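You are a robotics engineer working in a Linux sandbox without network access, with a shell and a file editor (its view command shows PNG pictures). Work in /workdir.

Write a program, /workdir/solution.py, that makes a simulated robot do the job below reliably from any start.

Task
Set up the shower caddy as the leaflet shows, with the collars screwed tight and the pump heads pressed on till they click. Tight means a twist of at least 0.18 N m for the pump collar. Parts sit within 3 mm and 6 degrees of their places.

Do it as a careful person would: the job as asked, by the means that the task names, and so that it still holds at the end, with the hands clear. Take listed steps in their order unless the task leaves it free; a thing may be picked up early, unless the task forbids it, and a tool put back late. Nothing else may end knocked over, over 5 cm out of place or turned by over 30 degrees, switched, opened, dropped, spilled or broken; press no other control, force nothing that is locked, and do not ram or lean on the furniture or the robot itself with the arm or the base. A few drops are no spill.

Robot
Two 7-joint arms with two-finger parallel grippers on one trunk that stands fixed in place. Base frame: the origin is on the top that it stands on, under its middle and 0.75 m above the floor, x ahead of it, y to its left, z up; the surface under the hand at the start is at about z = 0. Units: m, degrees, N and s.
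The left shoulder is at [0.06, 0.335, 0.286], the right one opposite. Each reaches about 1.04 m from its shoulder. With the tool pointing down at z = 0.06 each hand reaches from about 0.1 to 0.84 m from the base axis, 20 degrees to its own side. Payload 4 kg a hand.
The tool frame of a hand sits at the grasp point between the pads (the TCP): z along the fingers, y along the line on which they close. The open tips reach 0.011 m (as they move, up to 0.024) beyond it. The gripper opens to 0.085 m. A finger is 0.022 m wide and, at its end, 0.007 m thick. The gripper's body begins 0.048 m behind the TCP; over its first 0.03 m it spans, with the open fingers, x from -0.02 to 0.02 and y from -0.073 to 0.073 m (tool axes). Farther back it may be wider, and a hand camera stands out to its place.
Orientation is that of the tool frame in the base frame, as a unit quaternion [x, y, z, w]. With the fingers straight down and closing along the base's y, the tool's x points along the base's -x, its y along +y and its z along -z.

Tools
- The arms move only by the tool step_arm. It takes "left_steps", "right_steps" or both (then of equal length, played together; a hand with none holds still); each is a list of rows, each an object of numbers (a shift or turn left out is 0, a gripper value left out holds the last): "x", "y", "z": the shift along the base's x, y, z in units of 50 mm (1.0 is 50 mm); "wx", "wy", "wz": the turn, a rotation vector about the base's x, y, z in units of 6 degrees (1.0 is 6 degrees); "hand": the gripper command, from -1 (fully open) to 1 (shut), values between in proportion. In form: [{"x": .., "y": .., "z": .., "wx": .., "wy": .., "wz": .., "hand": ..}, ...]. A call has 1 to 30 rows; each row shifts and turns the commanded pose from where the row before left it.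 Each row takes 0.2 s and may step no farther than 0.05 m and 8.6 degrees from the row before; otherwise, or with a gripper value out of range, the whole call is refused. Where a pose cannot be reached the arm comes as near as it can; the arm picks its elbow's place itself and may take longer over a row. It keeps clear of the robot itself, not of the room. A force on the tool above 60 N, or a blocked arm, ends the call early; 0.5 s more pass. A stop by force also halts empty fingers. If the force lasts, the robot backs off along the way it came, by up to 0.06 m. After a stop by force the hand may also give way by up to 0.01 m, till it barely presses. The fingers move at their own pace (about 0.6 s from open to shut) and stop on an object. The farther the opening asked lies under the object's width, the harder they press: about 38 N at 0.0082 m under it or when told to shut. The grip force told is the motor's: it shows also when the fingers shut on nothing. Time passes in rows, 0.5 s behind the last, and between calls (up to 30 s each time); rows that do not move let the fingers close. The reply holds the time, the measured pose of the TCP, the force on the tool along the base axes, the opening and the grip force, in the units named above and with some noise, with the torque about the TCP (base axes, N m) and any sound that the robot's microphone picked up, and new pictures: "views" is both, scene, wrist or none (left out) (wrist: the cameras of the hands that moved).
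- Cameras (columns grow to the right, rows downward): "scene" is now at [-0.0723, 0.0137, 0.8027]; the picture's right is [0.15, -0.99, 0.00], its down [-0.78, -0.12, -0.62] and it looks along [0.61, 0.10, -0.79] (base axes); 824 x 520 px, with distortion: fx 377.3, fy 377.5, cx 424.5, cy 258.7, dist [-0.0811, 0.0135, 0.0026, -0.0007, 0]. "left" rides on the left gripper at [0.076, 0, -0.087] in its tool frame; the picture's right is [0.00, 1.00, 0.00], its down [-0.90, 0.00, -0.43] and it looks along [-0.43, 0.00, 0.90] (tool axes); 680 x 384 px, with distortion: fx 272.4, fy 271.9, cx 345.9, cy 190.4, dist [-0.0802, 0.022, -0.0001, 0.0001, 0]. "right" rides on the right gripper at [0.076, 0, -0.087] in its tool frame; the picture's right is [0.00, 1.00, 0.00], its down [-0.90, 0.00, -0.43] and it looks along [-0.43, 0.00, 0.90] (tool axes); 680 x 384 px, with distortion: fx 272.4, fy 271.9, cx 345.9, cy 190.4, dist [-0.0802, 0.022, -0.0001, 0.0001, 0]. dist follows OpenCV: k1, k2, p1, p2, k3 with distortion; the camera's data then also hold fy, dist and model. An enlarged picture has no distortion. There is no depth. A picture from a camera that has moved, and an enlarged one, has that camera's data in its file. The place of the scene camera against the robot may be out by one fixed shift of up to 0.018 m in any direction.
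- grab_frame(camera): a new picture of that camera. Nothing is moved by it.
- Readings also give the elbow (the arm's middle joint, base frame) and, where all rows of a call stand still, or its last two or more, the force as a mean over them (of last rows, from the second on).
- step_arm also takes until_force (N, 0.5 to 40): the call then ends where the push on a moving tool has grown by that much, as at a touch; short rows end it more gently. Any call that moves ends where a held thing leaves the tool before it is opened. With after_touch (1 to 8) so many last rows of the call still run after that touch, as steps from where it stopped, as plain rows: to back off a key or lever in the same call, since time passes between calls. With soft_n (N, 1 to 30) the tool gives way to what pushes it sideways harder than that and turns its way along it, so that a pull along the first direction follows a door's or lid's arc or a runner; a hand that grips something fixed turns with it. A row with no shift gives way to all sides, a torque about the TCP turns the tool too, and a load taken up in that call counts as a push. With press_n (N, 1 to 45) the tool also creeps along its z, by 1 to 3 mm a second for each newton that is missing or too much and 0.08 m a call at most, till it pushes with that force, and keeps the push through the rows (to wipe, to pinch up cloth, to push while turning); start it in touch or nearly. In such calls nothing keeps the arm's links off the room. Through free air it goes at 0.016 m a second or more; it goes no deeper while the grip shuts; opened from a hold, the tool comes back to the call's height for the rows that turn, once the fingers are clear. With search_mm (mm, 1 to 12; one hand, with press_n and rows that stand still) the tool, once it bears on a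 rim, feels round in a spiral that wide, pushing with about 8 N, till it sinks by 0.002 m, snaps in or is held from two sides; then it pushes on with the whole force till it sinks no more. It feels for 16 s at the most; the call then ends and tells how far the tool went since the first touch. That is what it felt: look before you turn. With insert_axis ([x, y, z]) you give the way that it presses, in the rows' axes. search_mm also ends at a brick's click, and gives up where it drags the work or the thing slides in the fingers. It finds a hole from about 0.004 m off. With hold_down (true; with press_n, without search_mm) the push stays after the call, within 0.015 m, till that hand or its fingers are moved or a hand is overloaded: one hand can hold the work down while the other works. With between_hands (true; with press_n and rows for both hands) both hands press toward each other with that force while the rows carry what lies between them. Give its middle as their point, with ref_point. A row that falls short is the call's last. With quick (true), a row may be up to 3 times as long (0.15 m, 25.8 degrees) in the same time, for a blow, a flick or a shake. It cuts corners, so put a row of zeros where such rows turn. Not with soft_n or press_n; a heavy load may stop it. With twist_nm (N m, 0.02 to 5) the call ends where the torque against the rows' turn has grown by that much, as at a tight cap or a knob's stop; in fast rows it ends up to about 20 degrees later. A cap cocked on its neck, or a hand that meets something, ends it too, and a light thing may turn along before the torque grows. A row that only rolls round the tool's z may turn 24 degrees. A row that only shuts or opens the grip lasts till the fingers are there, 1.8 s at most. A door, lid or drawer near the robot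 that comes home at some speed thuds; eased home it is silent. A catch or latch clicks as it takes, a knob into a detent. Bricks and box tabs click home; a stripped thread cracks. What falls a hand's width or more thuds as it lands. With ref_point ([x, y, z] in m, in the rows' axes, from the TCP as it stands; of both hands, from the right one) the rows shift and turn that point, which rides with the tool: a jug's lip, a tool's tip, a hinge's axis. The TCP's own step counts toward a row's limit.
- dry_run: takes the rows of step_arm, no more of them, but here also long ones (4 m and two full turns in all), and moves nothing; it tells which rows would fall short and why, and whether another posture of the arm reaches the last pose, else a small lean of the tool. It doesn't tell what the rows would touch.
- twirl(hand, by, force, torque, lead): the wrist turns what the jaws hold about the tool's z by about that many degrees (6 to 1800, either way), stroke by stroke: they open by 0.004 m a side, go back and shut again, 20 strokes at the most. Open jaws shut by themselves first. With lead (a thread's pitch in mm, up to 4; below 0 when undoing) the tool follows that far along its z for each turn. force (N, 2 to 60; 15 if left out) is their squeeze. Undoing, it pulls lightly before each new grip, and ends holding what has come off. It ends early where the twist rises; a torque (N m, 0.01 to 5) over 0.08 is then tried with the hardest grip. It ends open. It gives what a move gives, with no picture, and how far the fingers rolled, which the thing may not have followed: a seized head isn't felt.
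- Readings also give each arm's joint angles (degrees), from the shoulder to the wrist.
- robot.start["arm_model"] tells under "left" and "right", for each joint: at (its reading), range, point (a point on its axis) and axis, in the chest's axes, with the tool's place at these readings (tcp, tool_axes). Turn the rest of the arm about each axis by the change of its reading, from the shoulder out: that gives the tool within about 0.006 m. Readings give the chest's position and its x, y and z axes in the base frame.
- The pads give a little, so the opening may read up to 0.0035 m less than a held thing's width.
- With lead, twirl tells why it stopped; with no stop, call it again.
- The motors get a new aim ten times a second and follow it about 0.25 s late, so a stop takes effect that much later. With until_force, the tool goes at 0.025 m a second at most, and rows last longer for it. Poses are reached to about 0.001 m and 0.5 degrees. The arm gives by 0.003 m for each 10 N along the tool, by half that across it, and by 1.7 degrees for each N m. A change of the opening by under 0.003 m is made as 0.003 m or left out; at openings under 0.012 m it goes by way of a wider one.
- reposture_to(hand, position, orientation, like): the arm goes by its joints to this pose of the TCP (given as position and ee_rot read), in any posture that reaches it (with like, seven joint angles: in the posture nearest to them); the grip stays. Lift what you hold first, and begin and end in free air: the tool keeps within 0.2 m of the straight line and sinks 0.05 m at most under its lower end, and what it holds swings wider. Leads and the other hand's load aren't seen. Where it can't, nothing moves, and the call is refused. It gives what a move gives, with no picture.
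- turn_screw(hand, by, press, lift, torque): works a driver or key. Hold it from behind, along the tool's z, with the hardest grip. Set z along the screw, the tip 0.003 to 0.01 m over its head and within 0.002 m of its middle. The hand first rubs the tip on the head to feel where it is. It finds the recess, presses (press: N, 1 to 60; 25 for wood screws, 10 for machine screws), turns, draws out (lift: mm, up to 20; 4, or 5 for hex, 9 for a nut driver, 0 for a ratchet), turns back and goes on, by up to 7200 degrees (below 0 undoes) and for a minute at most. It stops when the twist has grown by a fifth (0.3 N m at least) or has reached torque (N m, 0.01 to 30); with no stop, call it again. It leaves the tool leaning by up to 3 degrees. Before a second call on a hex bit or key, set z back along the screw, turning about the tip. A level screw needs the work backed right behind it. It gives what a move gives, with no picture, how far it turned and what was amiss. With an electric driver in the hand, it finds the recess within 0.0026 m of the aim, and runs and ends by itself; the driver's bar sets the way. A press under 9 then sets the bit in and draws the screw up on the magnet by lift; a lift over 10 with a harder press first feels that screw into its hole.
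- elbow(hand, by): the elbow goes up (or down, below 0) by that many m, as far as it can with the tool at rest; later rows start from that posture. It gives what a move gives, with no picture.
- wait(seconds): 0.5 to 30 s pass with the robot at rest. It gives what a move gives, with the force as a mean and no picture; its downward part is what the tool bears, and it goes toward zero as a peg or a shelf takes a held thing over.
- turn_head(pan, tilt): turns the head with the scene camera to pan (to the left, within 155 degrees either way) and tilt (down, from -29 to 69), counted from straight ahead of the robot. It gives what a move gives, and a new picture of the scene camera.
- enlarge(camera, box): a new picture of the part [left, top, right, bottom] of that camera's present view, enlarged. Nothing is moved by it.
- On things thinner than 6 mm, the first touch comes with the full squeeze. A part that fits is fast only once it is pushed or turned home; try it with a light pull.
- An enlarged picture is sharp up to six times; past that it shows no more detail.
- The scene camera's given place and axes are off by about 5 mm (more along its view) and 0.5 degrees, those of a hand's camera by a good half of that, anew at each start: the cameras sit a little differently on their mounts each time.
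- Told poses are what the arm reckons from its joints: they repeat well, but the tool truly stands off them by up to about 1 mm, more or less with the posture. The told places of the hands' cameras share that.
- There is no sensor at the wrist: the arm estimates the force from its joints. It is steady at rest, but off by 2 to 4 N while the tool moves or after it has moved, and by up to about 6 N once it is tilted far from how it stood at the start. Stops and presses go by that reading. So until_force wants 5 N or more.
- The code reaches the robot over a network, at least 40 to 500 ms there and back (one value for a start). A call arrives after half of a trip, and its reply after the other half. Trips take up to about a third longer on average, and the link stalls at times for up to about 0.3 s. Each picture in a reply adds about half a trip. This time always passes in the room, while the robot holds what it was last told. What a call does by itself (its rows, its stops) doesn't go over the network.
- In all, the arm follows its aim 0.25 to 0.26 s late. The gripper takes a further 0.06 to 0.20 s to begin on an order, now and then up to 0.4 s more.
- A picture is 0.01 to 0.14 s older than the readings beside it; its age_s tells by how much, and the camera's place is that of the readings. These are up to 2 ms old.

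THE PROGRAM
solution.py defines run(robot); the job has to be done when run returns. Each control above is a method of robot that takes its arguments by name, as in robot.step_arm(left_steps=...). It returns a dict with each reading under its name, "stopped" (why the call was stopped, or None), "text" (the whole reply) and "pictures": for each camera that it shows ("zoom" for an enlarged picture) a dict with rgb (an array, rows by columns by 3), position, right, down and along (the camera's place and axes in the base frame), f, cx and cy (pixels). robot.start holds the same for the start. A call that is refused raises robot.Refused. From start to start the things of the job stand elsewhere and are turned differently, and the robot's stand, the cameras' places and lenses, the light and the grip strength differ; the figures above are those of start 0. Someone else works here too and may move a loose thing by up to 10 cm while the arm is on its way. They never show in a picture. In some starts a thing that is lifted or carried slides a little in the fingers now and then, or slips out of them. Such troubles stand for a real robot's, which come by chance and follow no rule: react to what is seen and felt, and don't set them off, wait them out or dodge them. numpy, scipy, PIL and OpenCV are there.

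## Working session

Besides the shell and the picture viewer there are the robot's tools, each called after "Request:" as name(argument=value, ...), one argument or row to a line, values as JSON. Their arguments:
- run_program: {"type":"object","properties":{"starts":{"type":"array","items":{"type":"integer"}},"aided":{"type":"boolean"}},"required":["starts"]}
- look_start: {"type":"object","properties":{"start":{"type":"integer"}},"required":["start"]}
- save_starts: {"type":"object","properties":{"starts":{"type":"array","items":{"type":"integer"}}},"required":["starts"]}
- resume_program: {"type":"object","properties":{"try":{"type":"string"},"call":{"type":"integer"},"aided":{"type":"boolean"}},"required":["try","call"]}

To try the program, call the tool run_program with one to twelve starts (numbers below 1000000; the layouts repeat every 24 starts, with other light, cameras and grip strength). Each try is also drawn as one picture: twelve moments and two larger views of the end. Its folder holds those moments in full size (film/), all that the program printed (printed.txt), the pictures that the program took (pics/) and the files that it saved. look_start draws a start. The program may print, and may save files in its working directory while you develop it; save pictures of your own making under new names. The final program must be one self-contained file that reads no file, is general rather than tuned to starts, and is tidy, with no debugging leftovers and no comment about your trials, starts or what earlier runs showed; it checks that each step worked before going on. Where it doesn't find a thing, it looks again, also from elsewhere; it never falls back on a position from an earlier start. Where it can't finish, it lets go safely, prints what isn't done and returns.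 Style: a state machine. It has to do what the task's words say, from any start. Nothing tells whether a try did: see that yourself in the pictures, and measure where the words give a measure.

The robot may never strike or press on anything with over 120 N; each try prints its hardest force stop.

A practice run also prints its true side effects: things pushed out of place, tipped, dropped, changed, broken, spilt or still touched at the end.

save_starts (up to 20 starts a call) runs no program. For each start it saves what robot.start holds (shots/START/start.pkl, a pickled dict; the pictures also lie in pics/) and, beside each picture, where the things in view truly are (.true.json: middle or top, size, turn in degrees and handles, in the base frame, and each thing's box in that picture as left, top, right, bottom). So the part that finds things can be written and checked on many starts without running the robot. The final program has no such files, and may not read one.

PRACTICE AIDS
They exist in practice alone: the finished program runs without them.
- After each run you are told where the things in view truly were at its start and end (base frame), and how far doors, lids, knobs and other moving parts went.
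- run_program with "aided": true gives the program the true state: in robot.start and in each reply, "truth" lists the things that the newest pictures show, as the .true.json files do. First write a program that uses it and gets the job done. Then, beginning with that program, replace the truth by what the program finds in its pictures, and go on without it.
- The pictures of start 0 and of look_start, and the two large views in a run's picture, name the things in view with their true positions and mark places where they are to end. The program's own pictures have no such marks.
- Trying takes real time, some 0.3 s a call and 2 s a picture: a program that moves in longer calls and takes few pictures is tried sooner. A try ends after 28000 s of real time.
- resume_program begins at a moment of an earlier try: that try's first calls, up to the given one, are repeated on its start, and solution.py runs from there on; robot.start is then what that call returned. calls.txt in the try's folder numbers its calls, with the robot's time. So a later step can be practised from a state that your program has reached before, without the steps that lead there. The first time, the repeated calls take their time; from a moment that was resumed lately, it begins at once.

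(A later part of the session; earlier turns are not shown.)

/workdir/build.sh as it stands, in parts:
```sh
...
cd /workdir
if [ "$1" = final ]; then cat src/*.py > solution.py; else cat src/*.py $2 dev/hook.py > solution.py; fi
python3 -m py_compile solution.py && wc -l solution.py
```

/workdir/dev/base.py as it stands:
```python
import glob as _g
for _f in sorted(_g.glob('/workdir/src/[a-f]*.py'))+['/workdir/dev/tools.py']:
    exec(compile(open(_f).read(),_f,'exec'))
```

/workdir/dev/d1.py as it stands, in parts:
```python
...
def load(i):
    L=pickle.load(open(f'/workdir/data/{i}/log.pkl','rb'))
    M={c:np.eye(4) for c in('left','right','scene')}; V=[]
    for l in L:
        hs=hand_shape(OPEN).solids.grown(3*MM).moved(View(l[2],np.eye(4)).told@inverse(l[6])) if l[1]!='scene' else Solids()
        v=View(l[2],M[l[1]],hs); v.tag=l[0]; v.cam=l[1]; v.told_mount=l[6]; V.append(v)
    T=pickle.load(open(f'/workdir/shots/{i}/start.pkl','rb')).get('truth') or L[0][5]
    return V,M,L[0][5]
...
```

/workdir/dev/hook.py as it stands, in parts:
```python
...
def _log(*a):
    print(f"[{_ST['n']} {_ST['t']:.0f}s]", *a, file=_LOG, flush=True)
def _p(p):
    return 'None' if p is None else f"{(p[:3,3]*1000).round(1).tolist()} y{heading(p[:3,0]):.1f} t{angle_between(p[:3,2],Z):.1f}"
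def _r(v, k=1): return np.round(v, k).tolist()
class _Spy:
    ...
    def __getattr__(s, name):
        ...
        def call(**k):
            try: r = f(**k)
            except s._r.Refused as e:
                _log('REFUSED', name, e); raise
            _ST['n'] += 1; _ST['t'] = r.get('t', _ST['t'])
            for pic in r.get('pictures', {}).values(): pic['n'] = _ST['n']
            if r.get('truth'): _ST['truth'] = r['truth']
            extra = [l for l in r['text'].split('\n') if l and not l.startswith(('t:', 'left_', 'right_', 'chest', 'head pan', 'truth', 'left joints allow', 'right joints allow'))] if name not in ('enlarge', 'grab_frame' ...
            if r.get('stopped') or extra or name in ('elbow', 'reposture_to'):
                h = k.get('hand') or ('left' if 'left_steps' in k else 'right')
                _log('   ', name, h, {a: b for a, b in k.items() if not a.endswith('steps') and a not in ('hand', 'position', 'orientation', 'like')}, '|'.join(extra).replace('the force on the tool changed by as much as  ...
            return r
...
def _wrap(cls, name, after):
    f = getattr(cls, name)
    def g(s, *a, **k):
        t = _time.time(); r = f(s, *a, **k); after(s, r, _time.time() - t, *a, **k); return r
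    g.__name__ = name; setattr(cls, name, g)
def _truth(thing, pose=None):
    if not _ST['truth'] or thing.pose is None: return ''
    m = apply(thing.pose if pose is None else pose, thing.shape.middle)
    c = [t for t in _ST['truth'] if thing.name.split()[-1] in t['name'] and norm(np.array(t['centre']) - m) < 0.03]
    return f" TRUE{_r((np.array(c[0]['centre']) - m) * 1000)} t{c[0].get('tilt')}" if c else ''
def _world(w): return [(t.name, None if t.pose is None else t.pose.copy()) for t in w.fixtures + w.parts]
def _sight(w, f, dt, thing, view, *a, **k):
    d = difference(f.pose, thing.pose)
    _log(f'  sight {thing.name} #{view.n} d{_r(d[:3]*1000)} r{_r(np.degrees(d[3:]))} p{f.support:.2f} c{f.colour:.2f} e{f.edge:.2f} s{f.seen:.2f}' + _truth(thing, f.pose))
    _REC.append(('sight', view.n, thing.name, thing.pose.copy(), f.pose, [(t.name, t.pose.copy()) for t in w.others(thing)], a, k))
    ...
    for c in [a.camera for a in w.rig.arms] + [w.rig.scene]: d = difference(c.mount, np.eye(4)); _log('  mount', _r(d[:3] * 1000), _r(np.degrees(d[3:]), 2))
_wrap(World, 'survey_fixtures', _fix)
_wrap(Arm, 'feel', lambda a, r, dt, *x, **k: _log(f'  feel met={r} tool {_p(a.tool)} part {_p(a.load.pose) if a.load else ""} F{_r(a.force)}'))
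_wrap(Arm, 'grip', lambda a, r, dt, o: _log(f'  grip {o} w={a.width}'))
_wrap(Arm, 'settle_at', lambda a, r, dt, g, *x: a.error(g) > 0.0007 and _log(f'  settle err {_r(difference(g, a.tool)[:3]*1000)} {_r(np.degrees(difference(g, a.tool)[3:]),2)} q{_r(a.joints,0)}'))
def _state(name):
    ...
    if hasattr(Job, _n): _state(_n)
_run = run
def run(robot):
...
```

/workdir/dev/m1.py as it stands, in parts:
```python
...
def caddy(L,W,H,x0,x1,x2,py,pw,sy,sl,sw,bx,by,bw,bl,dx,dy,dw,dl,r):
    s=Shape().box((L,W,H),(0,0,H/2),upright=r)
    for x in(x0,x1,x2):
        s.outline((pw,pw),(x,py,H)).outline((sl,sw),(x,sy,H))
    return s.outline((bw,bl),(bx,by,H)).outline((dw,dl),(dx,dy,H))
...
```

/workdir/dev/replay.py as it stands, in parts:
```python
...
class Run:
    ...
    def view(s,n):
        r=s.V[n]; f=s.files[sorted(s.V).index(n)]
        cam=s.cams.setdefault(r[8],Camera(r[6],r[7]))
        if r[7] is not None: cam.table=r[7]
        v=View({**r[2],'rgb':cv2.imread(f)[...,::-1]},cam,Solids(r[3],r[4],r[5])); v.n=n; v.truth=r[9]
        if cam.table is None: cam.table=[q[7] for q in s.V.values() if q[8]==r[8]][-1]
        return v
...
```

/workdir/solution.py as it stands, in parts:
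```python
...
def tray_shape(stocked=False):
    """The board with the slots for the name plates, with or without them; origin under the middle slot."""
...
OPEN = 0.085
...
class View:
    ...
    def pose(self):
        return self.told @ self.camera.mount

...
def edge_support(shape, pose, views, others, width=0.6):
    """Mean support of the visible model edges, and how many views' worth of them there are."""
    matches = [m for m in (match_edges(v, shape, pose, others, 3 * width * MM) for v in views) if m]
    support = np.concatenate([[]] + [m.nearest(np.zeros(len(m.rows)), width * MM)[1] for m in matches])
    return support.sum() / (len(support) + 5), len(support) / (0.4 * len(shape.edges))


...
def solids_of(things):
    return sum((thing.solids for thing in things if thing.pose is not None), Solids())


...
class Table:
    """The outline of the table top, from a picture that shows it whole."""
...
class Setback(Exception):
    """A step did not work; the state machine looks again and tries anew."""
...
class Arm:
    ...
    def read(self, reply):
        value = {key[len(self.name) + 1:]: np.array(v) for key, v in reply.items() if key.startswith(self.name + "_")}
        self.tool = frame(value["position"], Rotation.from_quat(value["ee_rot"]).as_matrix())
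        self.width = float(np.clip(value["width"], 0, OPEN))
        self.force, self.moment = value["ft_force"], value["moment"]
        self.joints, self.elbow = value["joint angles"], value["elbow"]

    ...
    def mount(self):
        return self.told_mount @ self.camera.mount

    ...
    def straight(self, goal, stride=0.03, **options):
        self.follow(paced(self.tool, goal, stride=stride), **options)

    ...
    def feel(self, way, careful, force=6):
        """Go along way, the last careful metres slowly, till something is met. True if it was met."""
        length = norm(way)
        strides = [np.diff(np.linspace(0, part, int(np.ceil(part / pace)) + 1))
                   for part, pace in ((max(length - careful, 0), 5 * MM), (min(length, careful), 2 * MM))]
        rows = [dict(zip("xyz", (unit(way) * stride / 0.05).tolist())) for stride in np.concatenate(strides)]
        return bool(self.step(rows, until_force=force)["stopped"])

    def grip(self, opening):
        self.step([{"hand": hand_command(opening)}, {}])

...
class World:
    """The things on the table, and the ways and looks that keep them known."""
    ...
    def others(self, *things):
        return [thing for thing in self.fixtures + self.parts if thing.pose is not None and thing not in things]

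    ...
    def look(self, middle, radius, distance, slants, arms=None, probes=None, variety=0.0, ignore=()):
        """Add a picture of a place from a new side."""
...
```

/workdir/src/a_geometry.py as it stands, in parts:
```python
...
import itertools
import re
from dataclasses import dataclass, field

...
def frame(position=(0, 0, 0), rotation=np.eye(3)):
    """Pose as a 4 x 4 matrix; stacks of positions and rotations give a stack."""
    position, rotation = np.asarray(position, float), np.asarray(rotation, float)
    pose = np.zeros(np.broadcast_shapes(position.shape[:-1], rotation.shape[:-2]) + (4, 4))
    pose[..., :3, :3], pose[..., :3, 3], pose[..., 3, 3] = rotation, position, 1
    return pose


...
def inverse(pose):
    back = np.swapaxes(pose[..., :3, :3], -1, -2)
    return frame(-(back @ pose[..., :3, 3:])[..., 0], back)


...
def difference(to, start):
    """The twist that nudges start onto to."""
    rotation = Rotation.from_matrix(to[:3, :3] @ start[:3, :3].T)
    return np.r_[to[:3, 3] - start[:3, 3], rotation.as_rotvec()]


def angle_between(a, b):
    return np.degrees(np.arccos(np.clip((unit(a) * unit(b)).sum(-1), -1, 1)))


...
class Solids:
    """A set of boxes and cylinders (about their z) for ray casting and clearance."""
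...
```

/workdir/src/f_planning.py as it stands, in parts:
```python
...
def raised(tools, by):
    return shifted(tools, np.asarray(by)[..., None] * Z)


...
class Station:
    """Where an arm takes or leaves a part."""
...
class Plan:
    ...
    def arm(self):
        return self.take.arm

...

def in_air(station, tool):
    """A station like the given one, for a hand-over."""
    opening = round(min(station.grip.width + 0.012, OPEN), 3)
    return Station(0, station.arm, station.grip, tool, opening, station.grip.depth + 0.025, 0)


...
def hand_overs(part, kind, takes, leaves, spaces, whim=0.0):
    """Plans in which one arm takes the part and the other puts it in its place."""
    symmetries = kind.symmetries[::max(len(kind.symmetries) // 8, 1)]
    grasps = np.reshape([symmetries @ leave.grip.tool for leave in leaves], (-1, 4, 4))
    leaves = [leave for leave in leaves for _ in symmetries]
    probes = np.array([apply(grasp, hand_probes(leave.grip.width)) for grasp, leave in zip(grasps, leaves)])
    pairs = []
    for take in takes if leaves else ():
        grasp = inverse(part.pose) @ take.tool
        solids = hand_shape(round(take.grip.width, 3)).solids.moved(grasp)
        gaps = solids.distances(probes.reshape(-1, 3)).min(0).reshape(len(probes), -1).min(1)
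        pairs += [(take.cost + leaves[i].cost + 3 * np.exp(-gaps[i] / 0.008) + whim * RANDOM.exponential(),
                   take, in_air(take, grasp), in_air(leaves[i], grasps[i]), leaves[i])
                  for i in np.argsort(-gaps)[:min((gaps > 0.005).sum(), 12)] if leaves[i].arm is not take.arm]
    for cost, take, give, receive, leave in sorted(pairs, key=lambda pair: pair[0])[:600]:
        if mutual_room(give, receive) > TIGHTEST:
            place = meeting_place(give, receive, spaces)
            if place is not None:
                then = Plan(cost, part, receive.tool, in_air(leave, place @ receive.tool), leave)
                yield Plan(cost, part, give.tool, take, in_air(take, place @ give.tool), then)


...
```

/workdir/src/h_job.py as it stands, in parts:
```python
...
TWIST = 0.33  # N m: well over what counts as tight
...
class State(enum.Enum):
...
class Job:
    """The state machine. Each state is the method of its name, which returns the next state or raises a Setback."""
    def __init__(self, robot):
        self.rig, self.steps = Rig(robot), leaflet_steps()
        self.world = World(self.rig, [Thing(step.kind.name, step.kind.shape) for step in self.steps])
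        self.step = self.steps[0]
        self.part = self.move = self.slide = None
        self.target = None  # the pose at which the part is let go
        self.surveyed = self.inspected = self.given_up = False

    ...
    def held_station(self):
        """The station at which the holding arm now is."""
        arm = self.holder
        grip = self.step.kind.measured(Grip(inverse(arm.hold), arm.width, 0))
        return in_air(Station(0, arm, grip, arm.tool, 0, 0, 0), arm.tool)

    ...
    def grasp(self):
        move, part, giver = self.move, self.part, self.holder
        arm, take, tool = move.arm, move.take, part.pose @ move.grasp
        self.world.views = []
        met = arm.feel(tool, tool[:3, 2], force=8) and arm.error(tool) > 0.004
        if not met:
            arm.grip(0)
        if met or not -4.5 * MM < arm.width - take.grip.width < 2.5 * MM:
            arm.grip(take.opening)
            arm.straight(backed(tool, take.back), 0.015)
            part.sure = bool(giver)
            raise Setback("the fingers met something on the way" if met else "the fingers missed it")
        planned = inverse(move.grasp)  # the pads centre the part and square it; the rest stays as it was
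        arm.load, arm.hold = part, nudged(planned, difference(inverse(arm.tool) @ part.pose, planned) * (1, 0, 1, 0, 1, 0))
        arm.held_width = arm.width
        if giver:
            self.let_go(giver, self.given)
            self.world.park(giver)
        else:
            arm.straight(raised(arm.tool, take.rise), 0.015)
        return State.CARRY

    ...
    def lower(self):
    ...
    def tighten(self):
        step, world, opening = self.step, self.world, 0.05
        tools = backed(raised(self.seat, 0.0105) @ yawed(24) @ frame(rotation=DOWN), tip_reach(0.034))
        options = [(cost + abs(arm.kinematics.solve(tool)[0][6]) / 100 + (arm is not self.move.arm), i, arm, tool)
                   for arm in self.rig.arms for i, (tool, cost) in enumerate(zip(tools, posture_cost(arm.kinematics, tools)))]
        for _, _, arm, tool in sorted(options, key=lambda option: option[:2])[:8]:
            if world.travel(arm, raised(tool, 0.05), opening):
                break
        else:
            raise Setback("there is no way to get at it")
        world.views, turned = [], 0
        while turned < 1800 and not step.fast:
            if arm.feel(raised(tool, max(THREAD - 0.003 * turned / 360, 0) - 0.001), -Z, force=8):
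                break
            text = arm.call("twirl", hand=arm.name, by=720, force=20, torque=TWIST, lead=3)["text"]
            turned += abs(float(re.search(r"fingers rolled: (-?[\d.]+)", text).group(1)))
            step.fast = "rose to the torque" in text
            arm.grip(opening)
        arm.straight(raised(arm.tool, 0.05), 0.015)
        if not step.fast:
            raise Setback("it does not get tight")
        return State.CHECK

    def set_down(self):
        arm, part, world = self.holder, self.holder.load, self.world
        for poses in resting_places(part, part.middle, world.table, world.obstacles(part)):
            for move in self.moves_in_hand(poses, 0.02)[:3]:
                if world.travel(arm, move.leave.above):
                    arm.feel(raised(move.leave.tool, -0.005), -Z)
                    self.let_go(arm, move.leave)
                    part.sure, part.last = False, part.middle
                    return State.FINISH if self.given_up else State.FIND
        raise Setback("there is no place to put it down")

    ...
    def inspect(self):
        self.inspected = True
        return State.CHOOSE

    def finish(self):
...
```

```bash
cd /workdir && python3 - <<'E'
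p='src/h_job.py'; s=open(p).read()
a=s.index('        world.views, turned = [], 0'); b=s.index('    def set_down')
s=s[:a]+'''        world.views = []
        if not arm.feel(tool, -Z, force=8):
            for _ in range(3):
                text = arm.call("twirl", hand=arm.name, by=720, force=20, torque=TWIST, lead=3)["text"]
                step.fast = "rose to the torque" in text
                arm.grip(opening)
                if step.fast:
                    break
                arm.straight(frame(tool[:3, 3], arm.tool[:3, :3]))
        arm.straight(raised(arm.tool, 0.05), 0.015)
        if not step.fast:
            raise Setback("it does not get tight")
        return State.CHECK

'''+s[b:]
s=s.replace('''        self.inspected = True
        return State.CHOOSE
''','''        world, self.inspected = self.world, True
        world.views = []
        for _ in range(3):
            world.look(world.caddy.middle + 0.04 * Z, 0.19, 0.36, (22, 33, 45), ignore=[world.caddy, *world.placed])
        for step in self.steps:
            part = step.part
            support, seen = edge_support(part.shape, part.pose, world.views, solids_of(world.others(part)), 1.0)
            step.done = support > 0.3 or seen < 0.3
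        return State.CHOOSE
''')
s=s.replace("self.part = self.move = self.slide = None","self.part = self.move = self.slide = None\n        self.given = None  # the station at which a hand holds the part out")
s=s.replace("return in_air(Station(0, arm, grip, arm.tool, 0, 0, 0), arm.tool)","return in_air(arm, grip, arm.tool)")
open(p,'w').write(s)
p='src/f_planning.py'; s=open(p).read()
s=s.replace('''def in_air(station, tool):
    """A station like the given one, for a hand-over."""
    opening = round(min(station.grip.width + 0.012, OPEN), 3)
    return Station(0, station.arm, station.grip, tool, opening, station.grip.depth + 0.025, 0)
''','''def in_air(arm, grip, tool):
    """A station with nothing under the part, as for a hand-over."""
    return Station(0, arm, grip, tool, round(min(grip.width + 0.012, OPEN), 3), grip.depth + 0.025, 0)
''')
s=s.replace('''                   take, in_air(take, grasp), in_air(leaves[i], grasps[i]), leaves[i])''','''                   take, in_air(take.arm, take.grip, grasp), in_air(leaves[i].arm, leaves[i].grip, grasps[i]), leaves[i])''')
s=s.replace('''receive.tool, in_air(leave, place @ receive.tool), leave)''','''receive.tool, replace(receive, tool=place @ receive.tool), leave)''')
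s=s.replace('''take, in_air(take, place @ give.tool), then)''','''take, replace(give, tool=place @ give.tool), then)''')
open(p,'w').write(s)
p='src/a_geometry.py'; s=open(p).read()
s=s.replace("import re\n","").replace("import dataclass, field","import dataclass, field, replace")
open(p,'w').write(s)

p='dev/hook.py'; s=open(p).read()
a=s.index("_wrap(Arm, 'settle_at'"); b=s.index("_run = run")
s=s[:a]+'''_wrap(Arm, 'push_down', lambda a, r, dt, *x, **k: _log(f'  push {x} {k} tool {_p(a.tool)} part {_p(a.load.pose) if a.load else ""} F{_r(a.force)}'))
_sl = World.sight_load
def _sight_load(w, arm, view):
    _ST['quiet'] = []; before = arm.hold.copy(); part = arm.load; p0 = part.pose.copy(); f = _sl(w, arm, view); q = _ST.pop('quiet')
    d = difference(arm.hold, before); lo = max(q[1:], key=lambda f: f.support) if q[1:] else q[0]; dl = difference(inverse(arm.tool) @ lo.pose, before)
    _log(f'  held {part.name} #{view.n} firm p{q[0].support:.2f} loose p{lo.support:.2f} {_r(dl[:3]*1000)} {_r(np.degrees(dl[3:]))} -> d{_r(d[:3]*1000)} r{_r(np.degrees(d[3:]))} s{f.seen:.2f}' + _truth(part, f.pose))
    _REC.append(('sight', view.n, part.name, p0, f.pose, [(t.name, t.pose.copy()) for t in w.others(part)], (), dict(tool=arm.tool.copy(), width=arm.width)))
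    return f
World.sight_load = _sight_load
def _mv(p):
    return f'{p.arm.name} cost {p.cost:.1f} lean {angle_between(p.take.grip.tool[:3,2],-Z):.0f} w {p.take.grip.width*1000:.0f} open {p.take.opening}/{p.leave.opening}' + (' THEN ' + _mv(p.then) if p.then else '')
def _state(name):
    f = getattr(Job, name)
    def g(s):
        w = s.world; _ST['job'] = s
        _REC.append(('state', _ST['n'], name, _world(w), [(a.tool, a.joints, a.width) for a in s.rig.arms], w.table and w.table.sides, s.steps.index(s.step),
                     dict(sure=[t.sure for t in w.parts], steps=[(t.part and w.parts.index(t.part), t.fast, t.done) for t in s.steps], mounts=[(c.mount.copy(), c.table) for c in [s.rig.scene] + [a.camera for a in s.rig.arms]],
                          loads=[(a.load and w.parts.index(a.load), a.hold, a.held_width) for a in s.rig.arms])))
        if name not in ('choose', 'find', 'plan', 'approach', 'grasp', 'carry', 'align', 'lower', 'release', 'check'): _log('STATE', name)
        t = _time.process_time()
        try: r = f(s)
        except Setback as e:
            _log('SETBACK', s.step.kind.name, 'in', name, ':', e); _pickle.dump(_REC, open('rec.pkl', 'wb')); raise
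        if name == 'plan' and r in (State.APPROACH, State.CARRY):
            _log(f'== {s.step.kind.name} {_mv(s.move)} from {_p(s.part.pose)} cpu {_time.process_time()-t:.0f}s real {_time.time()-_ST["t0"]:.0f}s')
        return r
    g.__name__ = name; setattr(Job, name, g)
for _n in State:
    if _n is not State.DONE: _state(_n.name.lower())
'''+s[b:]
s=s.replace('''def _sight(w, f, dt, thing, view, *a, **k):
''','''def _sight(w, f, dt, thing, view, *a, **k):
    if 'quiet' in _ST: return _ST['quiet'].append(f)
''')
s=s.replace("            _ST['n'] += 1;","            _ST['last'] = r; _ST['n'] += 1;")
s=s.replace("_wrap(World, 'survey_fixtures', _fix)","_wrap(World, 'survey_fixtures', _fix); _wrap(World, 'survey_parts', _fix)")
open(p,'w').write(s)
E
cat > dev/resume.py <<'E'


import pickle as _pk
def _restore(s):
    """state at the call given in scratch/resume.txt"""
    name, n = open('/workdir/scratch/resume.txt').read().split()[:2]
    R = _pk.load(open(f'/workdir/runs/{name}/rec.pkl', 'rb'))
    S = [r for r in R if r[0] == 'state' and r[1] <= int(n)][-1]; X_ = S[7]
    r = s.rig.robot.wait(seconds=0.5)
    for a in s.rig.arms: a.read(r)
    w = s.world; w.unknown = Solids(); w.tray.shape = tray_shape(); w.table = Table.__new__(Table); w.table.sides = S[5]
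    for t, (_, p) in zip(w.fixtures + w.parts, S[3]): t.pose = p
    for t, u in zip(w.parts, X_['sure']): t.sure = u
    for c, (m, t) in zip([s.rig.scene] + [a.camera for a in s.rig.arms], X_['mounts']): c.mount[:] = m; c.table = t
    for step, (i, fast, done) in zip(s.steps, X_['steps']):
        step.fast, step.done = fast, done
        if i is not None: step.part = w.parts[i]; w.placed.append(step.part)
    for a, (i, hold, width) in zip(s.rig.arms, X_['loads']):
        if i is not None: a.load, a.hold, a.held_width = w.parts[i], hold, width
    s.step = s.steps[S[6]]; s.surveyed = True
    return _after(s)
def _after(s): return State.RECOVER
_init = Job.__init__
def _ji(s, robot):
    name = open('/workdir/scratch/resume.txt').read().split()[0]
    robot.start = [r[1] for r in _pk.load(open(f'/workdir/runs/{name}/rec.pkl', 'rb')) if r[0] == 'start'][0]; _init(s, robot)
Job.__init__ = _ji
Job.survey = _restore
E
sed -i 's/\[a-f\]/[a-h]/' dev/base.py
cat > dev/sum.sh <<'E'
#!/bin/bash
# dev/sum.sh 016 : setbacks and ends of a batch
for d in $(ls -d /workdir/runs/$1_* | sort -t t -k4 -n); do echo "--- ${d##*/} steps $(grep -c '== ' $d/log.txt) $(tail -1 $d/log.txt) | $(tail -1 $d/printed.txt | cut -c1-60)"; grep -E "SETBACK|Error|REFUSED|THEN|STATE (drag|set_down)" $d/log.txt | cut -c1-${2:-150} | head -${3:-8}; done
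E
chmod +x dev/sum.sh; ./build.sh dev && python3 -m pyflakes solution.py 2>&1 | head; export OMP_NUM_THREADS=1 OPENBLAS_NUM_THREADS=1; python3 dev/t4.py 8
```

```text
2525 solution.py
python3.13: No module named pyflakes
8  purple bottle:HAND l3.7/100w50>13(6s) orange plate:r2.0/21!! 14
```

Request:
run_program(
  starts=[22,8,0,3,13,6],
  aided=true,
)

```text
start 22: the program ran to its end; ended at 2671 s after 754 calls; force stops 0; side effects: none; picture: runs/016_start22/film.png
truly, at the start (base frame, m): shower caddy middle [0.501, -0.13, 0.015], turned -162.0 degrees; refill bottle middle [0.37, -0.374, 0.068], turned -78.0 degrees; pump tube middle [0.405, 0.195, 0.084], turned 90.0 degrees; name plate middle [0.465, -0.301, 0.021], turned 86.0 degrees; refill bottle middle [0.39, -0.296, 0.068], turned 86.0 degrees; pump tube middle [0.405, 0.27, 0.084], turned 90.0 degrees; name plate middle [0.456, -0.45, 0.021], turned 86.0 degrees; refill bottle middle [0.402, -0.468, 0.068], turned 76.0 degrees; pump tube middle [0.405, 0.345, 0.084], turned 90.0 degrees; name plate middle [0.461, -0.376, 0.021], turned 86.0 degrees; drip dish middle [0.546, -0.456, 0.023], turned 86.0 degrees; soap grid middle [0.551, -0.376, 0.02], turned 86.0 degrees; olive soap middle [0.555, -0.301, 0.023], turned 86.0 degrees; hand brush middle [0.611, 0.353, 0.054], turned 60.0 degrees; pump collar middle [0.625, 0.222, 0.019], turned 172.0 degrees; pump head middle [0.54, 0.195, 0.032], turned 90.0 degrees
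truly, at the end (base frame, m): shower caddy middle [0.501, -0.13, 0.015], turned -162.0 degrees; refill bottle middle [0.627, -0.104, 0.064], turned -71.0 degrees; pump tube middle [0.627, -0.104, 0.086], turned 49.0 degrees; name plate middle [0.465, -0.301, 0.021], turned 86.0 degrees; refill bottle middle [0.556, -0.128, 0.064], turned 110.0 degrees; pump tube middle [0.556, -0.128, 0.086], turned 53.0 degrees; name plate middle [0.456, -0.45, 0.021], turned 86.0 degrees; refill bottle middle [0.485, -0.151, 0.064], turned 108.0 degrees; pump tube middle [0.485, -0.151, 0.087], turned 48.0 degrees; name plate middle [0.461, -0.376, 0.021], turned 86.0 degrees; drip dish middle [0.546, -0.456, 0.023], turned 86.0 degrees; soap grid middle [0.551, -0.376, 0.02], turned 86.0 degrees; olive soap middle [0.555, -0.301, 0.023], turned 86.0 degrees; hand brush middle [0.611, 0.353, 0.054], turned 60.0 degrees; pump collar middle [0.627, -0.104, 0.115], turned 170.0 degrees; pump head middle [0.54, 0.196, 0.032], turned 90.0 degrees
collar: the collar is not to be found
collar: the collar is not to be found
collar: the collar is not to be found
collar: the collar is not to be found
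collar: the collar is not to be found
collar: the collar is not to be found
collar: the collar is not to be found
collar: the collar is not to be found
collar: the collar is not to be found
collar: the collar is not to be found
collar: the collar is not to be found
collar: the collar is not to be found
collar: the collar is not to be found
not done: collar, head, head, head, teal plate, purple plate, orange plate, dish, grid, soap, brush

start 8: the program ran to its end; ended at 1355 s after 444 calls; force stops 1, the hardest at 60 N; side effects: none; picture: runs/016_start8/film.png
truly, at the start (base frame, m): shower caddy middle [0.528, -0.038, 0.015], turned 89.0 degrees; refill bottle middle [0.376, -0.401, 0.068], turned -36.0 degrees; pump tube middle [0.405, 0.195, 0.084], turned 90.0 degrees; name plate middle [0.48, -0.295, 0.021], turned 90.0 degrees; refill bottle middle [0.44, -0.172, 0.025], turned -97.0 degrees; pump tube middle [0.405, 0.27, 0.084], turned 90.0 degrees; name plate middle [0.48, -0.445, 0.021], turned 90.0 degrees; refill bottle middle [0.408, -0.509, 0.063], turned 138.0 degrees; pump tube middle [0.405, 0.345, 0.084], turned 90.0 degrees; name plate middle [0.48, -0.37, 0.021], turned 90.0 degrees; drip dish middle [0.542, -0.457, 0.023], turned -160.0 degrees; soap grid middle [0.57, -0.365, 0.02], turned 90.0 degrees; olive soap middle [0.543, -0.266, 0.023], turned -169.0 degrees; hand brush middle [0.338, 0.363, 0.044], turned -22.0 degrees; pump collar middle [0.627, 0.214, 0.019], turned -47.0 degrees; pump head middle [0.54, 0.195, 0.032], turned 90.0 degrees
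truly, at the end (base frame, m): shower caddy middle [0.532, -0.039, 0.015], turned 87.0 degrees; refill bottle middle [0.511, -0.166, 0.064], turned -3.0 degrees; pump tube middle [0.511, -0.167, 0.086], turned 29.0 degrees; name plate middle [0.48, -0.295, 0.021], turned 90.0 degrees; refill bottle middle [0.514, -0.091, 0.064], turned -93.0 degrees; pump tube middle [0.514, -0.091, 0.086], turned 58.0 degrees; name plate middle [0.48, -0.445, 0.021], turned 90.0 degrees; refill bottle middle [0.428, -0.011, 0.039], turned -93.0 degrees; pump tube middle [0.406, -0.009, 0.032], turned 91.0 degrees; name plate middle [0.48, -0.37, 0.021], turned 90.0 degrees; drip dish middle [0.542, -0.457, 0.023], turned -160.0 degrees; soap grid middle [0.57, -0.365, 0.02], turned 90.0 degrees; olive soap middle [0.543, -0.266, 0.023], turned -169.0 degrees; hand brush middle [0.338, 0.363, 0.044], turned -22.0 degrees; pump collar middle [0.511, -0.166, 0.115], turned -106.0 degrees; pump head middle [0.335, -0.002, 0.022], turned 82.0 degrees
head: it does not sit in its place
head: it does not go in
head: it does not sit in its place
head: the fingers missed it
head: it is not where it was
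head: the fingers missed it
head: the head is not to be found
         ~^^^
  File "solution.py", line 2158, in plan
    takes[part, arm] = Stations(space, kind.grips + kind.pickups, part.pose @ kind.symmetries, kind.lift, 0.018)
                                                                  ~~~~~~~~~~^~~~~~~~~~~~~~~~~
ValueError: matmul: Input operand 0 does not have enough dimensions (has 0, gufunc core with signature (n?,k),(k,m?)->(n?,m?) requires 1)

start 0: the program ran to its end; ended at 882 s after 274 calls; force stops 0; side effects: none; picture: runs/016_start0/film.png
truly, at the start (base frame, m): shower caddy middle [0.527, -0.036, 0.015], turned -23.0 degrees; refill bottle middle [0.706, -0.312, 0.068], turned 131.0 degrees; pump tube middle [0.268, 0.071, 0.084], turned 132.0 degrees; name plate middle [0.689, -0.223, 0.021], turned 135.0 degrees; refill bottle middle [0.612, -0.276, 0.068], turned -129.0 degrees; pump tube middle [0.217, 0.127, 0.084], turned 132.0 degrees; refill bottle middle [0.8, -0.489, 0.025], turned -45.0 degrees; pump tube middle [0.167, 0.182, 0.084], turned 132.0 degrees; name plate middle [0.742, -0.276, 0.021], turned 135.0 degrees; drip dish middle [0.913, -0.277, 0.022], turned -102.0 degrees; soap grid middle [0.803, -0.209, 0.02], turned 135.0 degrees; olive soap middle [0.75, -0.156, 0.023], turned 135.0 degrees; hand brush middle [0.363, 0.257, 0.054], turned 132.0 degrees; pump collar middle [0.316, 0.114, 0.019], turned 132.0 degrees; pump head middle [0.368, 0.161, 0.032], turned 132.0 degrees; pump collar middle [0.212, 0.226, 0.019], turned -67.0 degrees
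truly, at the end (base frame, m): shower caddy middle [0.527, -0.036, 0.015], turned -23.0 degrees; refill bottle middle [0.446, 0.107, 0.038], turned 155.0 degrees; pump tube middle [0.455, 0.126, 0.03], turned 160.0 degrees; name plate middle [0.689, -0.223, 0.021], turned 135.0 degrees; refill bottle middle [0.484, -0.002, 0.064], turned -113.0 degrees; pump tube middle [0.484, -0.002, 0.087], turned 124.0 degrees; name plate middle [0.795, -0.329, 0.021], turned 135.0 degrees; refill bottle middle [0.553, -0.031, 0.064], turned 67.0 degrees; pump tube middle [0.553, -0.032, 0.087], turned 145.0 degrees; name plate middle [0.742, -0.276, 0.021], turned 135.0 degrees; drip dish middle [0.913, -0.277, 0.022], turned -102.0 degrees; soap grid middle [0.803, -0.209, 0.02], turned 135.0 degrees; olive soap middle [0.75, -0.156, 0.023], turned 135.0 degrees; hand brush middle [0.362, 0.256, 0.054], turned 132.0 degrees; pump collar middle [0.466, 0.149, 0.019], turned -122.0 degrees; pump head middle [0.368, 0.161, 0.032], turned 132.0 degrees
orange bottle: it found no way there; nothing moved
collar: it does not sit in its place
collar: there is no way to carry it
collar: the right arm was stopped: stopped in row 23 (right hand): the held thing left the tool; the commanded pose is now the measured one
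collar: it does not go in
collar: it does not go in
collar: it does not go in
collar: it does not go in
collar: it does not go in
collar: it does not go in
collar: it does not go in
collar: it does not go in
collar: it does not go in
collar: it does not go in
not done: collar, collar, collar, head, head, head, teal plate, purple plate, orange plate, dish, grid, soap, brush

start 3: the program ran to its end; ended at 995 s after 294 calls; force stops 0; side effects: pump head is still touched; picture: runs/016_start3/film.png
truly, at the start (base frame, m): shower caddy middle [0.495, -0.1, 0.015], turned -14.0 degrees; refill bottle middle [0.407, -0.378, 0.068], turned 92.0 degrees; pump tube middle [0.405, 0.195, 0.084], turned 90.0 degrees; name plate middle [0.48, -0.301, 0.021], turned 92.0 degrees; refill bottle middle [0.406, -0.264, 0.068], turned 131.0 degrees; pump tube middle [0.405, 0.27, 0.084], turned 90.0 degrees; name plate middle [0.484, -0.451, 0.021], turned 92.0 degrees; refill bottle middle [0.375, -0.478, 0.068], turned 27.0 degrees; pump tube middle [0.405, 0.345, 0.084], turned 90.0 degrees; name plate middle [0.482, -0.376, 0.021], turned 92.0 degrees; drip dish middle [0.606, -0.494, 0.021], turned 110.0 degrees; soap grid middle [0.602, -0.371, 0.02], turned -175.0 degrees; olive soap middle [0.632, -0.28, 0.023], turned 86.0 degrees; hand brush middle [0.347, 0.266, 0.044], turned -131.0 degrees; pump collar middle [0.615, 0.162, 0.019], turned -147.0 degrees; pump head middle [0.54, 0.195, 0.032], turned 90.0 degrees
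truly, at the end (base frame, m): shower caddy middle [0.495, -0.101, 0.015], turned -14.0 degrees; refill bottle middle [0.374, -0.055, 0.064], turned 166.0 degrees; pump tube middle [0.373, -0.056, 0.086], turned 79.0 degrees; name plate middle [0.48, -0.301, 0.021], turned 92.0 degrees; refill bottle middle [0.443, -0.086, 0.084], turned 76.0 degrees; pump tube middle [0.444, -0.083, 0.107], turned 63.0 degrees; name plate middle [0.484, -0.451, 0.021], turned 92.0 degrees; refill bottle middle [0.52, -0.091, 0.064], turned 78.0 degrees; pump tube middle [0.52, -0.091, 0.086], turned 49.0 degrees; name plate middle [0.482, -0.376, 0.021], turned 92.0 degrees; drip dish middle [0.606, -0.494, 0.021], turned 110.0 degrees; soap grid middle [0.602, -0.371, 0.02], turned -175.0 degrees; olive soap middle [0.632, -0.28, 0.023], turned 86.0 degrees; hand brush middle [0.347, 0.266, 0.044], turned -131.0 degrees; pump collar middle [0.374, -0.055, 0.115], turned -176.0 degrees; pump head middle [0.54, 0.197, 0.032], turned 90.0 degrees
head: it does not sit in its place
head: it does not go in
head: it does not go in
head: it does not go in
head: it does not go in
head: it does not go in
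head: it does not go in
head: it does not go in
head: it has slid too far in the fingers
head: there is no place to put it down
head: there is no place to put it down
head: there is no place to put it down
head: there is no place to put it down
head: there is no place to put it down
head: there is no place to put it down
head: there is no place to put it down
not done: head, head, teal plate, purple plate, orange plate, dish, grid, soap, brush

start 13: the program ran to its end; ended at 762 s after 261 calls; force stops 0; side effects: none; picture: runs/016_start13/film.png
truly, at the start (base frame, m): shower caddy middle [0.49, -0.151, 0.015], turned 2.0 degrees; refill bottle middle [0.4, -0.358, 0.068], turned 88.0 degrees; pump tube middle [0.439, 0.192, 0.084], turned 97.0 degrees; name plate middle [0.478, -0.286, 0.021], turned 88.0 degrees; refill bottle middle [0.393, -0.281, 0.068], turned -17.0 degrees; pump tube middle [0.431, 0.266, 0.084], turned 97.0 degrees; name plate middle [0.472, -0.436, 0.021], turned 88.0 degrees; refill bottle middle [0.397, -0.433, 0.068], turned 88.0 degrees; pump tube middle [0.422, 0.34, 0.084], turned 97.0 degrees; name plate middle [0.475, -0.361, 0.021], turned 88.0 degrees; drip dish middle [0.56, -0.491, 0.021], turned -164.0 degrees; soap grid middle [0.565, -0.36, 0.02], turned 88.0 degrees; olive soap middle [0.644, -0.262, 0.021], turned -65.0 degrees; hand brush middle [0.501, 0.283, 0.054], turned -68.0 degrees; pump collar middle [0.505, 0.219, 0.019], turned -151.0 degrees; pump head middle [0.574, 0.208, 0.032], turned 97.0 degrees
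truly, at the end (base frame, m): shower caddy middle [0.49, -0.151, 0.015], turned 2.0 degrees; refill bottle middle [0.362, -0.14, 0.064], turned -178.0 degrees; pump tube middle [0.362, -0.14, 0.087], turned 78.0 degrees; name plate middle [0.478, -0.286, 0.021], turned 88.0 degrees; refill bottle middle [0.437, -0.138, 0.064], turned 2.0 degrees; pump tube middle [0.437, -0.137, 0.087], turned 77.0 degrees; name plate middle [0.472, -0.436, 0.021], turned 88.0 degrees; refill bottle middle [0.512, -0.135, 0.064], turned 92.0 degrees; pump tube middle [0.422, 0.34, 0.084], turned 97.0 degrees; name plate middle [0.475, -0.361, 0.021], turned 88.0 degrees; drip dish middle [0.56, -0.491, 0.021], turned -164.0 degrees; soap grid middle [0.565, -0.36, 0.02], turned 88.0 degrees; olive soap middle [0.644, -0.262, 0.021], turned -65.0 degrees; hand brush middle [0.501, 0.283, 0.054], turned -68.0 degrees; pump collar middle [0.505, 0.219, 0.019], turned -151.0 degrees; pump head middle [0.574, 0.208, 0.032], turned 97.0 degrees
tube: it is not where it was
tube: the tube is not to be found
tube: the tube is not to be found
tube: the tube is not to be found
tube: the tube is not to be found
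tube: the right arm has no clear way back
tube: the right arm has no clear way back
tube: the right arm has no clear way back
tube: the right arm has no clear way back
tube: the right arm has no clear way back
tube: the right arm has no clear way back
tube: the right arm has no clear way back
tube: the right arm has no clear way back
tube: the right arm has no clear way back
tube: the right arm has no clear way back
tube: the right arm has no clear way back
not done: tube, collar, collar, collar, head, head, head, teal plate, purple plate, orange plate, dish, grid, soap, brush

start 6: the program ran to its end; ended at 1439 s after 425 calls; force stops 0; side effects: none; picture: runs/016_start6/film.png
truly, at the start (base frame, m): shower caddy middle [0.49, -0.066, 0.015], turned 131.0 degrees; refill bottle middle [0.68, -0.335, 0.068], turned 135.0 degrees; pump tube middle [0.267, 0.06, 0.084], turned 130.0 degrees; name plate middle [0.68, -0.229, 0.021], turned 135.0 degrees; refill bottle middle [0.627, -0.281, 0.068], turned 135.0 degrees; pump tube middle [0.219, 0.118, 0.084], turned 130.0 degrees; name plate middle [0.786, -0.335, 0.021], turned 135.0 degrees; refill bottle middle [0.733, -0.388, 0.068], turned 135.0 degrees; pump tube middle [0.17, 0.175, 0.084], turned 130.0 degrees; name plate middle [0.733, -0.282, 0.021], turned 135.0 degrees; drip dish middle [0.85, -0.272, 0.023], turned 135.0 degrees; soap grid middle [0.793, -0.215, 0.02], turned 135.0 degrees; olive soap middle [0.739, -0.105, 0.021], turned -138.0 degrees; hand brush middle [0.368, 0.243, 0.054], turned 130.0 degrees; pump collar middle [0.341, 0.087, 0.019], turned 16.0 degrees; pump head middle [0.371, 0.147, 0.032], turned 130.0 degrees
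truly, at the end (base frame, m): shower caddy middle [0.49, -0.067, 0.015], turned 132.0 degrees; refill bottle middle [0.563, -0.172, 0.064], turned -138.0 degrees; pump tube middle [0.514, -0.116, 0.086], turned 106.0 degrees; name plate middle [0.602, -0.138, 0.035], turned -48.0 degrees; refill bottle middle [0.514, -0.117, 0.064], turned 42.0 degrees; pump tube middle [0.564, -0.173, 0.086], turned 72.0 degrees; name plate middle [0.552, -0.083, 0.035], turned -48.0 degrees; refill bottle middle [0.464, -0.06, 0.064], turned 132.0 degrees; pump tube middle [0.464, -0.061, 0.086], turned 28.0 degrees; name plate middle [0.502, -0.026, 0.035], turned -49.0 degrees; drip dish middle [0.406, 0.029, 0.033], turned -48.0 degrees; soap grid middle [0.406, 0.029, 0.045], turned 132.0 degrees; olive soap middle [0.405, 0.029, 0.063], turned -49.0 degrees; hand brush middle [0.43, -0.021, 0.052], turned 132.0 degrees; pump collar middle [0.563, -0.172, 0.115], turned -40.0 degrees; pump head middle [0.573, -0.167, 0.155], turned 123.0 degrees
head: it does not go in
head: it does not go in
head: it does not go in
head: it does not go in
head: it does not go in
head: it does not go in
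head: it does not go in
head: it does not go in
head: it does not go in
head: it does not go in
head: it does not go in
the caddy is set up
```

```bash
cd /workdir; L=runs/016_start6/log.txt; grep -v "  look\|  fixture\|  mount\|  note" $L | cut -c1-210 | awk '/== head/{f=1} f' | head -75
```

```text
[186 736s] == head right cost 0.2 lean 0 w 24 open 0.04/0.04 from [362.1, 140.2, 22.0] y39.9 t0.0 cpu 0s real 1229s
[188 743s]   sight head #188 d[0.7, -0.3, -0.0] r[-0.0, 0.1, -0.1] p0.71 c0.74 e0.57 s1.69 TRUE[-0.0, 0.2, 0.3] t0
[189 746s]   feel met=False tool [362.9, 140.4, 49.9] y40.1 t179.9 part  F[1.0, 0.8, 0.2]
[190 748s]   grip 0 w=0.0235
[193 755s]   held head #193 firm p0.48 loose p0.59 [1.5, 0.9, -4.7] [0.5, -9.1, 0.9] -> d[1.5, 0.9, -4.7] r[0.5, -9.1, 0.9] s1.42 TRUE[-2.2, -2.8, -1.4] t10
[193 755s]   sight caddy #193 d[0.1, -0.5, 0.3] r[-0.0, -0.0, 0.0] p0.67 c0.00 e0.00 s0.25 TRUE[0.0, 0.5, -1.5] t0
[193 755s]   sight teal bottle #193 d[-0.4, 0.2, 0.0] r[0.0, -0.0, 0.8] p0.86 c0.74 e0.58 s0.62 TRUE[-0.4, 0.2, -0.3] t0
[195 757s]   held head #195 firm p0.53 loose p0.61 [-0.8, -0.1, 2.7] [-0.2, 6.9, -0.1] -> d[-0.8, -0.1, 2.7] r[-0.2, 6.9, -0.1] s1.48 TRUE[-0.6, -1.1, -0.9] t13
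[195 757s]   sight caddy #195 d[-0.0, -0.1, 0.2] r[-0.0, -0.0, 0.0] p0.77 c0.00 e0.00 s0.53 TRUE[0.0, 0.5, -1.4] t0
[195 757s]   sight teal bottle #195 d[-0.3, 0.2, -0.0] r[0.0, -0.0, 0.5] p0.78 c0.70 e0.50 s0.26 TRUE[-0.5, 0.2, -0.3] t0
[197 760s]   held head #197 firm p0.56 loose p0.61 [0.7, 0.1, -1.9] [-0.1, -5.9, 0.2] -> d[0.1, 0.1, 0.1] r[0.0, -0.0, 0.0] s1.50 TRUE[-1.4, -1.1, -0.1] t10
[197 760s]   sight caddy #197 d[0.3, 0.2, 0.2] r[-0.0, -0.0, 0.0] p0.75 c0.00 e0.00 s0.39 TRUE[-0.2, 0.3, -1.5] t0
[197 760s]   sight teal bottle #197 d[-0.4, 0.1, 0.0] r[0.0, -0.0, 0.7] p0.85 c0.74 e0.63 s0.62 TRUE[-0.6, 0.1, -0.3] t0
[198 762s]   feel met=False tool [562.7, -172.0, 184.8] y42.6 t177.5 part [564.4, -171.7, 158.6] y41.8 t0.2 F[-1.1, -0.3, 1.9]
[199 764s]     step_arm right {'until_force': 6} stopped in row 6 (right hand): FORCE as the tool got F [0.9, 0.8, 2.1] w 0.0232
[199 764s]   feel met=True tool [561.8, -171.6, 178.5] y42.1 t177.5 part [563.5, -171.3, 152.3] y41.3 t0.3 F[0.9, 0.8, 2.1]
[200 782s]     step_arm right {'press_n': 10, 'insert_axis': [0, 0, -1], 'search_mm': 4} the right tool went since the first touch: [0.0006, -0.0003, -0.0006] F [0.0, 2.9, 9.2] w 0.0232
[200 782s]   push (10, 1) {'search_mm': 4} tool [562.9, -172.1, 178.1] y43.0 t177.3 part [564.7, -171.8, 151.9] y42.2 t0.2 F[0.0, 2.9, 9.2]
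[201 783s] SETBACK head in lower : it does not go in
[201 783s] STATE recover
[202 784s]   grip 0 w=0.0232
[202 784s] == head right cost 0.1 lean 3 w 23 open 0.035/0.039 from [563.7, -173.4, 157.9] y41.2 t0.2 cpu 0s real 1350s
[204 786s]   held head #204 firm p0.56 loose p0.57 [0.8, 0.0, -0.4] [-0.1, 5.0, 0.1] -> d[-0.2, 0.1, -0.2] r[-0.0, 0.1, 0.0] s1.48 TRUE[-1.0, -1.1, -0.4] t10
[204 786s]   sight caddy #204 d[-0.1, 0.1, 0.3] r[-0.0, -0.0, 0.0] p0.73 c0.00 e0.00 s0.38 TRUE[-0.1, 0.2, -1.6] t0
[204 786s]   sight teal bottle #204 d[-0.1, -0.2, 0.0] r[0.0, 0.0, 0.1] p0.51 c0.48 e0.38 s0.62 TRUE[0.1, 0.2, 11.7] t1
[205 788s]   feel met=False tool [562.6, -172.8, 184.5] y42.5 t177.2 part [564.2, -172.7, 158.4] y41.6 t0.4 F[1.7, 0.4, -0.9]
[206 790s]     step_arm right {'until_force': 6} stopped in row 4 (right hand): FORCE as the tool got F [1.7, 0.4, 2.1] w 0.0232
[206 790s]   feel met=True tool [562.3, -171.2, 178.4] y42.5 t178.0 part [563.7, -171.4, 152.3] y41.6 t0.4 F[1.7, 0.4, 2.1]
[207 807s]     step_arm right {'press_n': 10, 'insert_axis': [0, 0, -1], 'search_mm': 4} the right tool went since the first touch: [-0.0003, -0.0004, -0.0003] F [0.6, 0.9, 6.5] w 0.0232
[207 807s]   push (10, 1) {'search_mm': 4} tool [562.4, -171.3, 178.1] y43.1 t177.6 part [564.0, -171.4, 152.0] y42.2 t0.1 F[0.6, 0.9, 6.5]
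[208 809s] SETBACK head in lower : it does not go in
[208 809s] STATE recover
[209 810s]   grip 0 w=0.0232
[209 810s] == head right cost 0.1 lean 2 w 23 open 0.035/0.039 from [563.1, -172.5, 158.7] y41.5 t0.5 cpu 0s real 1425s
[211 812s]   held head #211 firm p0.57 loose p0.59 [-0.2, 0.0, 1.1] [-0.1, 3.1, 0.1] -> d[0.0, 0.0, 0.1] r[-0.0, 0.0, 0.0] s1.48 TRUE[-0.8, -1.1, -1.0] t9
[211 812s]   sight caddy #211 d[0.0, -0.1, 0.2] r[-0.0, -0.0, -0.0] p0.77 c0.00 e0.00 s0.39 TRUE[-0.1, 0.2, -1.5] t0
[211 812s]   sight teal bottle #211 d[-0.1, -0.6, -0.1] r[0.0, 0.0, -0.1] p0.53 c0.53 e0.42 s0.62 TRUE[0.1, -0.3, 10.8] t0
[212 814s]   feel met=False tool [562.7, -172.8, 184.7] y42.4 t177.6 part [564.4, -172.9, 158.5] y41.5 t0.2 F[0.3, 0.2, 2.0]
[213 816s]     step_arm right {'until_force': 6} stopped in row 6 (right hand): FORCE as the tool got F [0.2, 1.8, 0.1] w 0.0232
[213 816s]   feel met=True tool [562.2, -171.6, 178.3] y42.4 t177.2 part [564.0, -171.6, 152.1] y41.5 t0.4 F[0.2, 1.8, 0.1]
[214 834s]     step_arm right {'press_n': 10, 'insert_axis': [0, 0, -1], 'search_mm': 4} the right tool went since the first touch: [0.0003, -0.0004, -0.0003] F [-1.2, 0.3, 7.8] w 0.0232
[214 834s]   push (10, 1) {'search_mm': 4} tool [563.1, -172.5, 178.3] y41.4 t177.3 part [564.8, -172.6, 152.1] y40.5 t0.3 F[-1.2, 0.3, 7.8]
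[215 835s] SETBACK head in lower : it does not go in
[215 835s] STATE recover
[216 837s]   grip 0 w=0.0232
[216 837s] == head right cost 0.1 lean 2 w 23 open 0.035/0.039 from [563.8, -173.0, 157.8] y41.5 t0.3 cpu 0s real 1498s
[218 838s]   held head #218 firm p0.58 loose p0.60 [0.8, 0.1, 0.8] [0.0, 4.2, 0.1] -> d[0.2, 0.1, 0.3] r[0.0, 0.0, 0.0] s1.48 TRUE[-0.9, -0.9, -0.5] t9
[218 838s]   sight caddy #218 d[0.1, -0.1, 0.2] r[-0.0, -0.0, 0.0] p0.73 c0.00 e0.00 s0.39 TRUE[-0.2, 0.3, -1.5] t0
[218 838s]   sight teal bottle #218 d[-0.3, -0.1, -0.0] r[0.0, 0.0, 0.0] p0.52 c0.66 e0.36 s0.62 TRUE[0.1, 0.3, 10.7] t0
[219 840s]   feel met=False tool [562.1, -172.2, 184.5] y42.5 t177.7 part [563.9, -172.2, 158.1] y41.6 t0.2 F[-0.2, 1.0, -0.2]
[220 842s]     step_arm right {'until_force': 6} stopped in row 5 (right hand): FORCE as the tool got F [0.7, 0.6, 0.1] w 0.0232
[220 842s]   feel met=True tool [562.3, -172.4, 178.9] y42.5 t177.5 part [564.2, -172.4, 152.5] y41.6 t0.1 F[0.7, 0.6, 0.1]
[221 860s]     step_arm right {'press_n': 10, 'insert_axis': [0, 0, -1], 'search_mm': 4} the right tool went since the first touch: [-0.0001, -0.0006, -0.0003] F [0.5, 2.3, 7.3] w 0.0232
[221 860s]   push (10, 1) {'search_mm': 4} tool [562.4, -172.5, 178.4] y42.5 t177.2 part [564.4, -172.5, 152.0] y41.6 t0.4 F[0.5, 2.3, 7.3]
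[222 861s] SETBACK head in lower : it does not go in
[222 861s] STATE recover
[223 863s]   grip 0 w=0.0232
[223 863s] == head right cost 0.1 lean 2 w 23 open 0.035/0.039 from [564.1, -173.9, 158.7] y41.6 t0.2 cpu 0s real 1579s
[225 864s]   held head #225 firm p0.59 loose p0.61 [0.0, -0.1, 0.3] [-0.1, 3.8, 0.1] -> d[-0.2, -0.0, -0.1] r[-0.0, 0.1, 0.0] s1.48 TRUE[-0.4, -0.5, -0.5] t9
[225 864s]   sight caddy #225 d[-0.2, -0.0, 0.3] r[-0.0, -0.0, 0.0] p0.73 c0.00 e0.00 s0.38 TRUE[-0.0, 0.3, -1.5] t0
[225 864s]   sight teal bottle #225 d[-0.3, -0.1, -0.0] r[0.0, 0.0, 0.1] p0.54 c0.52 e0.40 s0.62 TRUE[0.3, 0.3, 10.8] t0
[226 866s]   feel met=False tool [562.3, -172.6, 184.4] y42.5 t177.8 part [563.9, -172.9, 158.1] y41.6 t0.1 F[1.8, 1.7, -0.7]
[227 868s]     step_arm right {'until_force': 6} stopped in row 5 (right hand): FORCE as the tool got F [-0.7, 0.2, 2.7] w 0.0232
[227 868s]   feel met=True tool [561.9, -171.1, 178.5] y42.5 t177.5 part [563.5, -171.1, 152.2] y41.6 t0.4 F[-0.7, 0.2, 2.7]
[228 886s]     step_arm right {'press_n': 10, 'insert_axis': [0, 0, -1], 'search_mm': 4} the right tool went since the first touch: [-0.0002, -0.0005, -0.0004] F [1.6, 0.2, 9.4] w 0.0232
[228 886s]   push (10, 1) {'search_mm': 4} tool [562.3, -171.8, 178.1] y43.6 t176.8 part [564.2, -171.7, 151.8] y42.7 t0.9 F[1.6, 0.2, 9.4]
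[229 888s] SETBACK head in lower : it does not go in
[229 888s] STATE recover
[230 889s]   grip 0 w=0.0232
[230 889s] == head right cost 0.1 lean 2 w 23 open 0.035/0.039 from [562.4, -172.8, 158.2] y41.7 t0.5 cpu 0s real 1659s
[232 890s]   held head #232 firm p0.59 loose p0.61 [-0.5, 0.1, 1.2] [-0.0, 3.0, 0.3] -> d[-0.1, 0.1, 0.0] r[0.0, 0.1, 0.1] s1.48 TRUE[-0.9, -1.0, -0.8] t9
[232 890s]   sight caddy #232 d[-0.0, -0.0, 0.3] r[-0.0, -0.0, -0.0] p0.76 c0.00 e0.00 s0.38 TRUE[0.0, 0.4, -1.5] t0
[232 890s]   sight teal bottle #232 d[-0.5, -0.4, -0.1] r[0.0, 0.0, -0.0] p0.53 c0.57 e0.42 s0.62 TRUE[-0.3, 0.6, 10.8] t0
[233 893s]   feel met=False tool [563.0, -172.2, 184.9] y42.6 t177.5 part [564.7, -172.5, 158.6] y41.7 t0.3 F[0.5, 1.1, -0.3]
[234 895s]     step_arm right {'until_force': 6} stopped in row 5 (right hand): FORCE as the tool got F [1.3, 1.4, 1.4] w 0.0232
```

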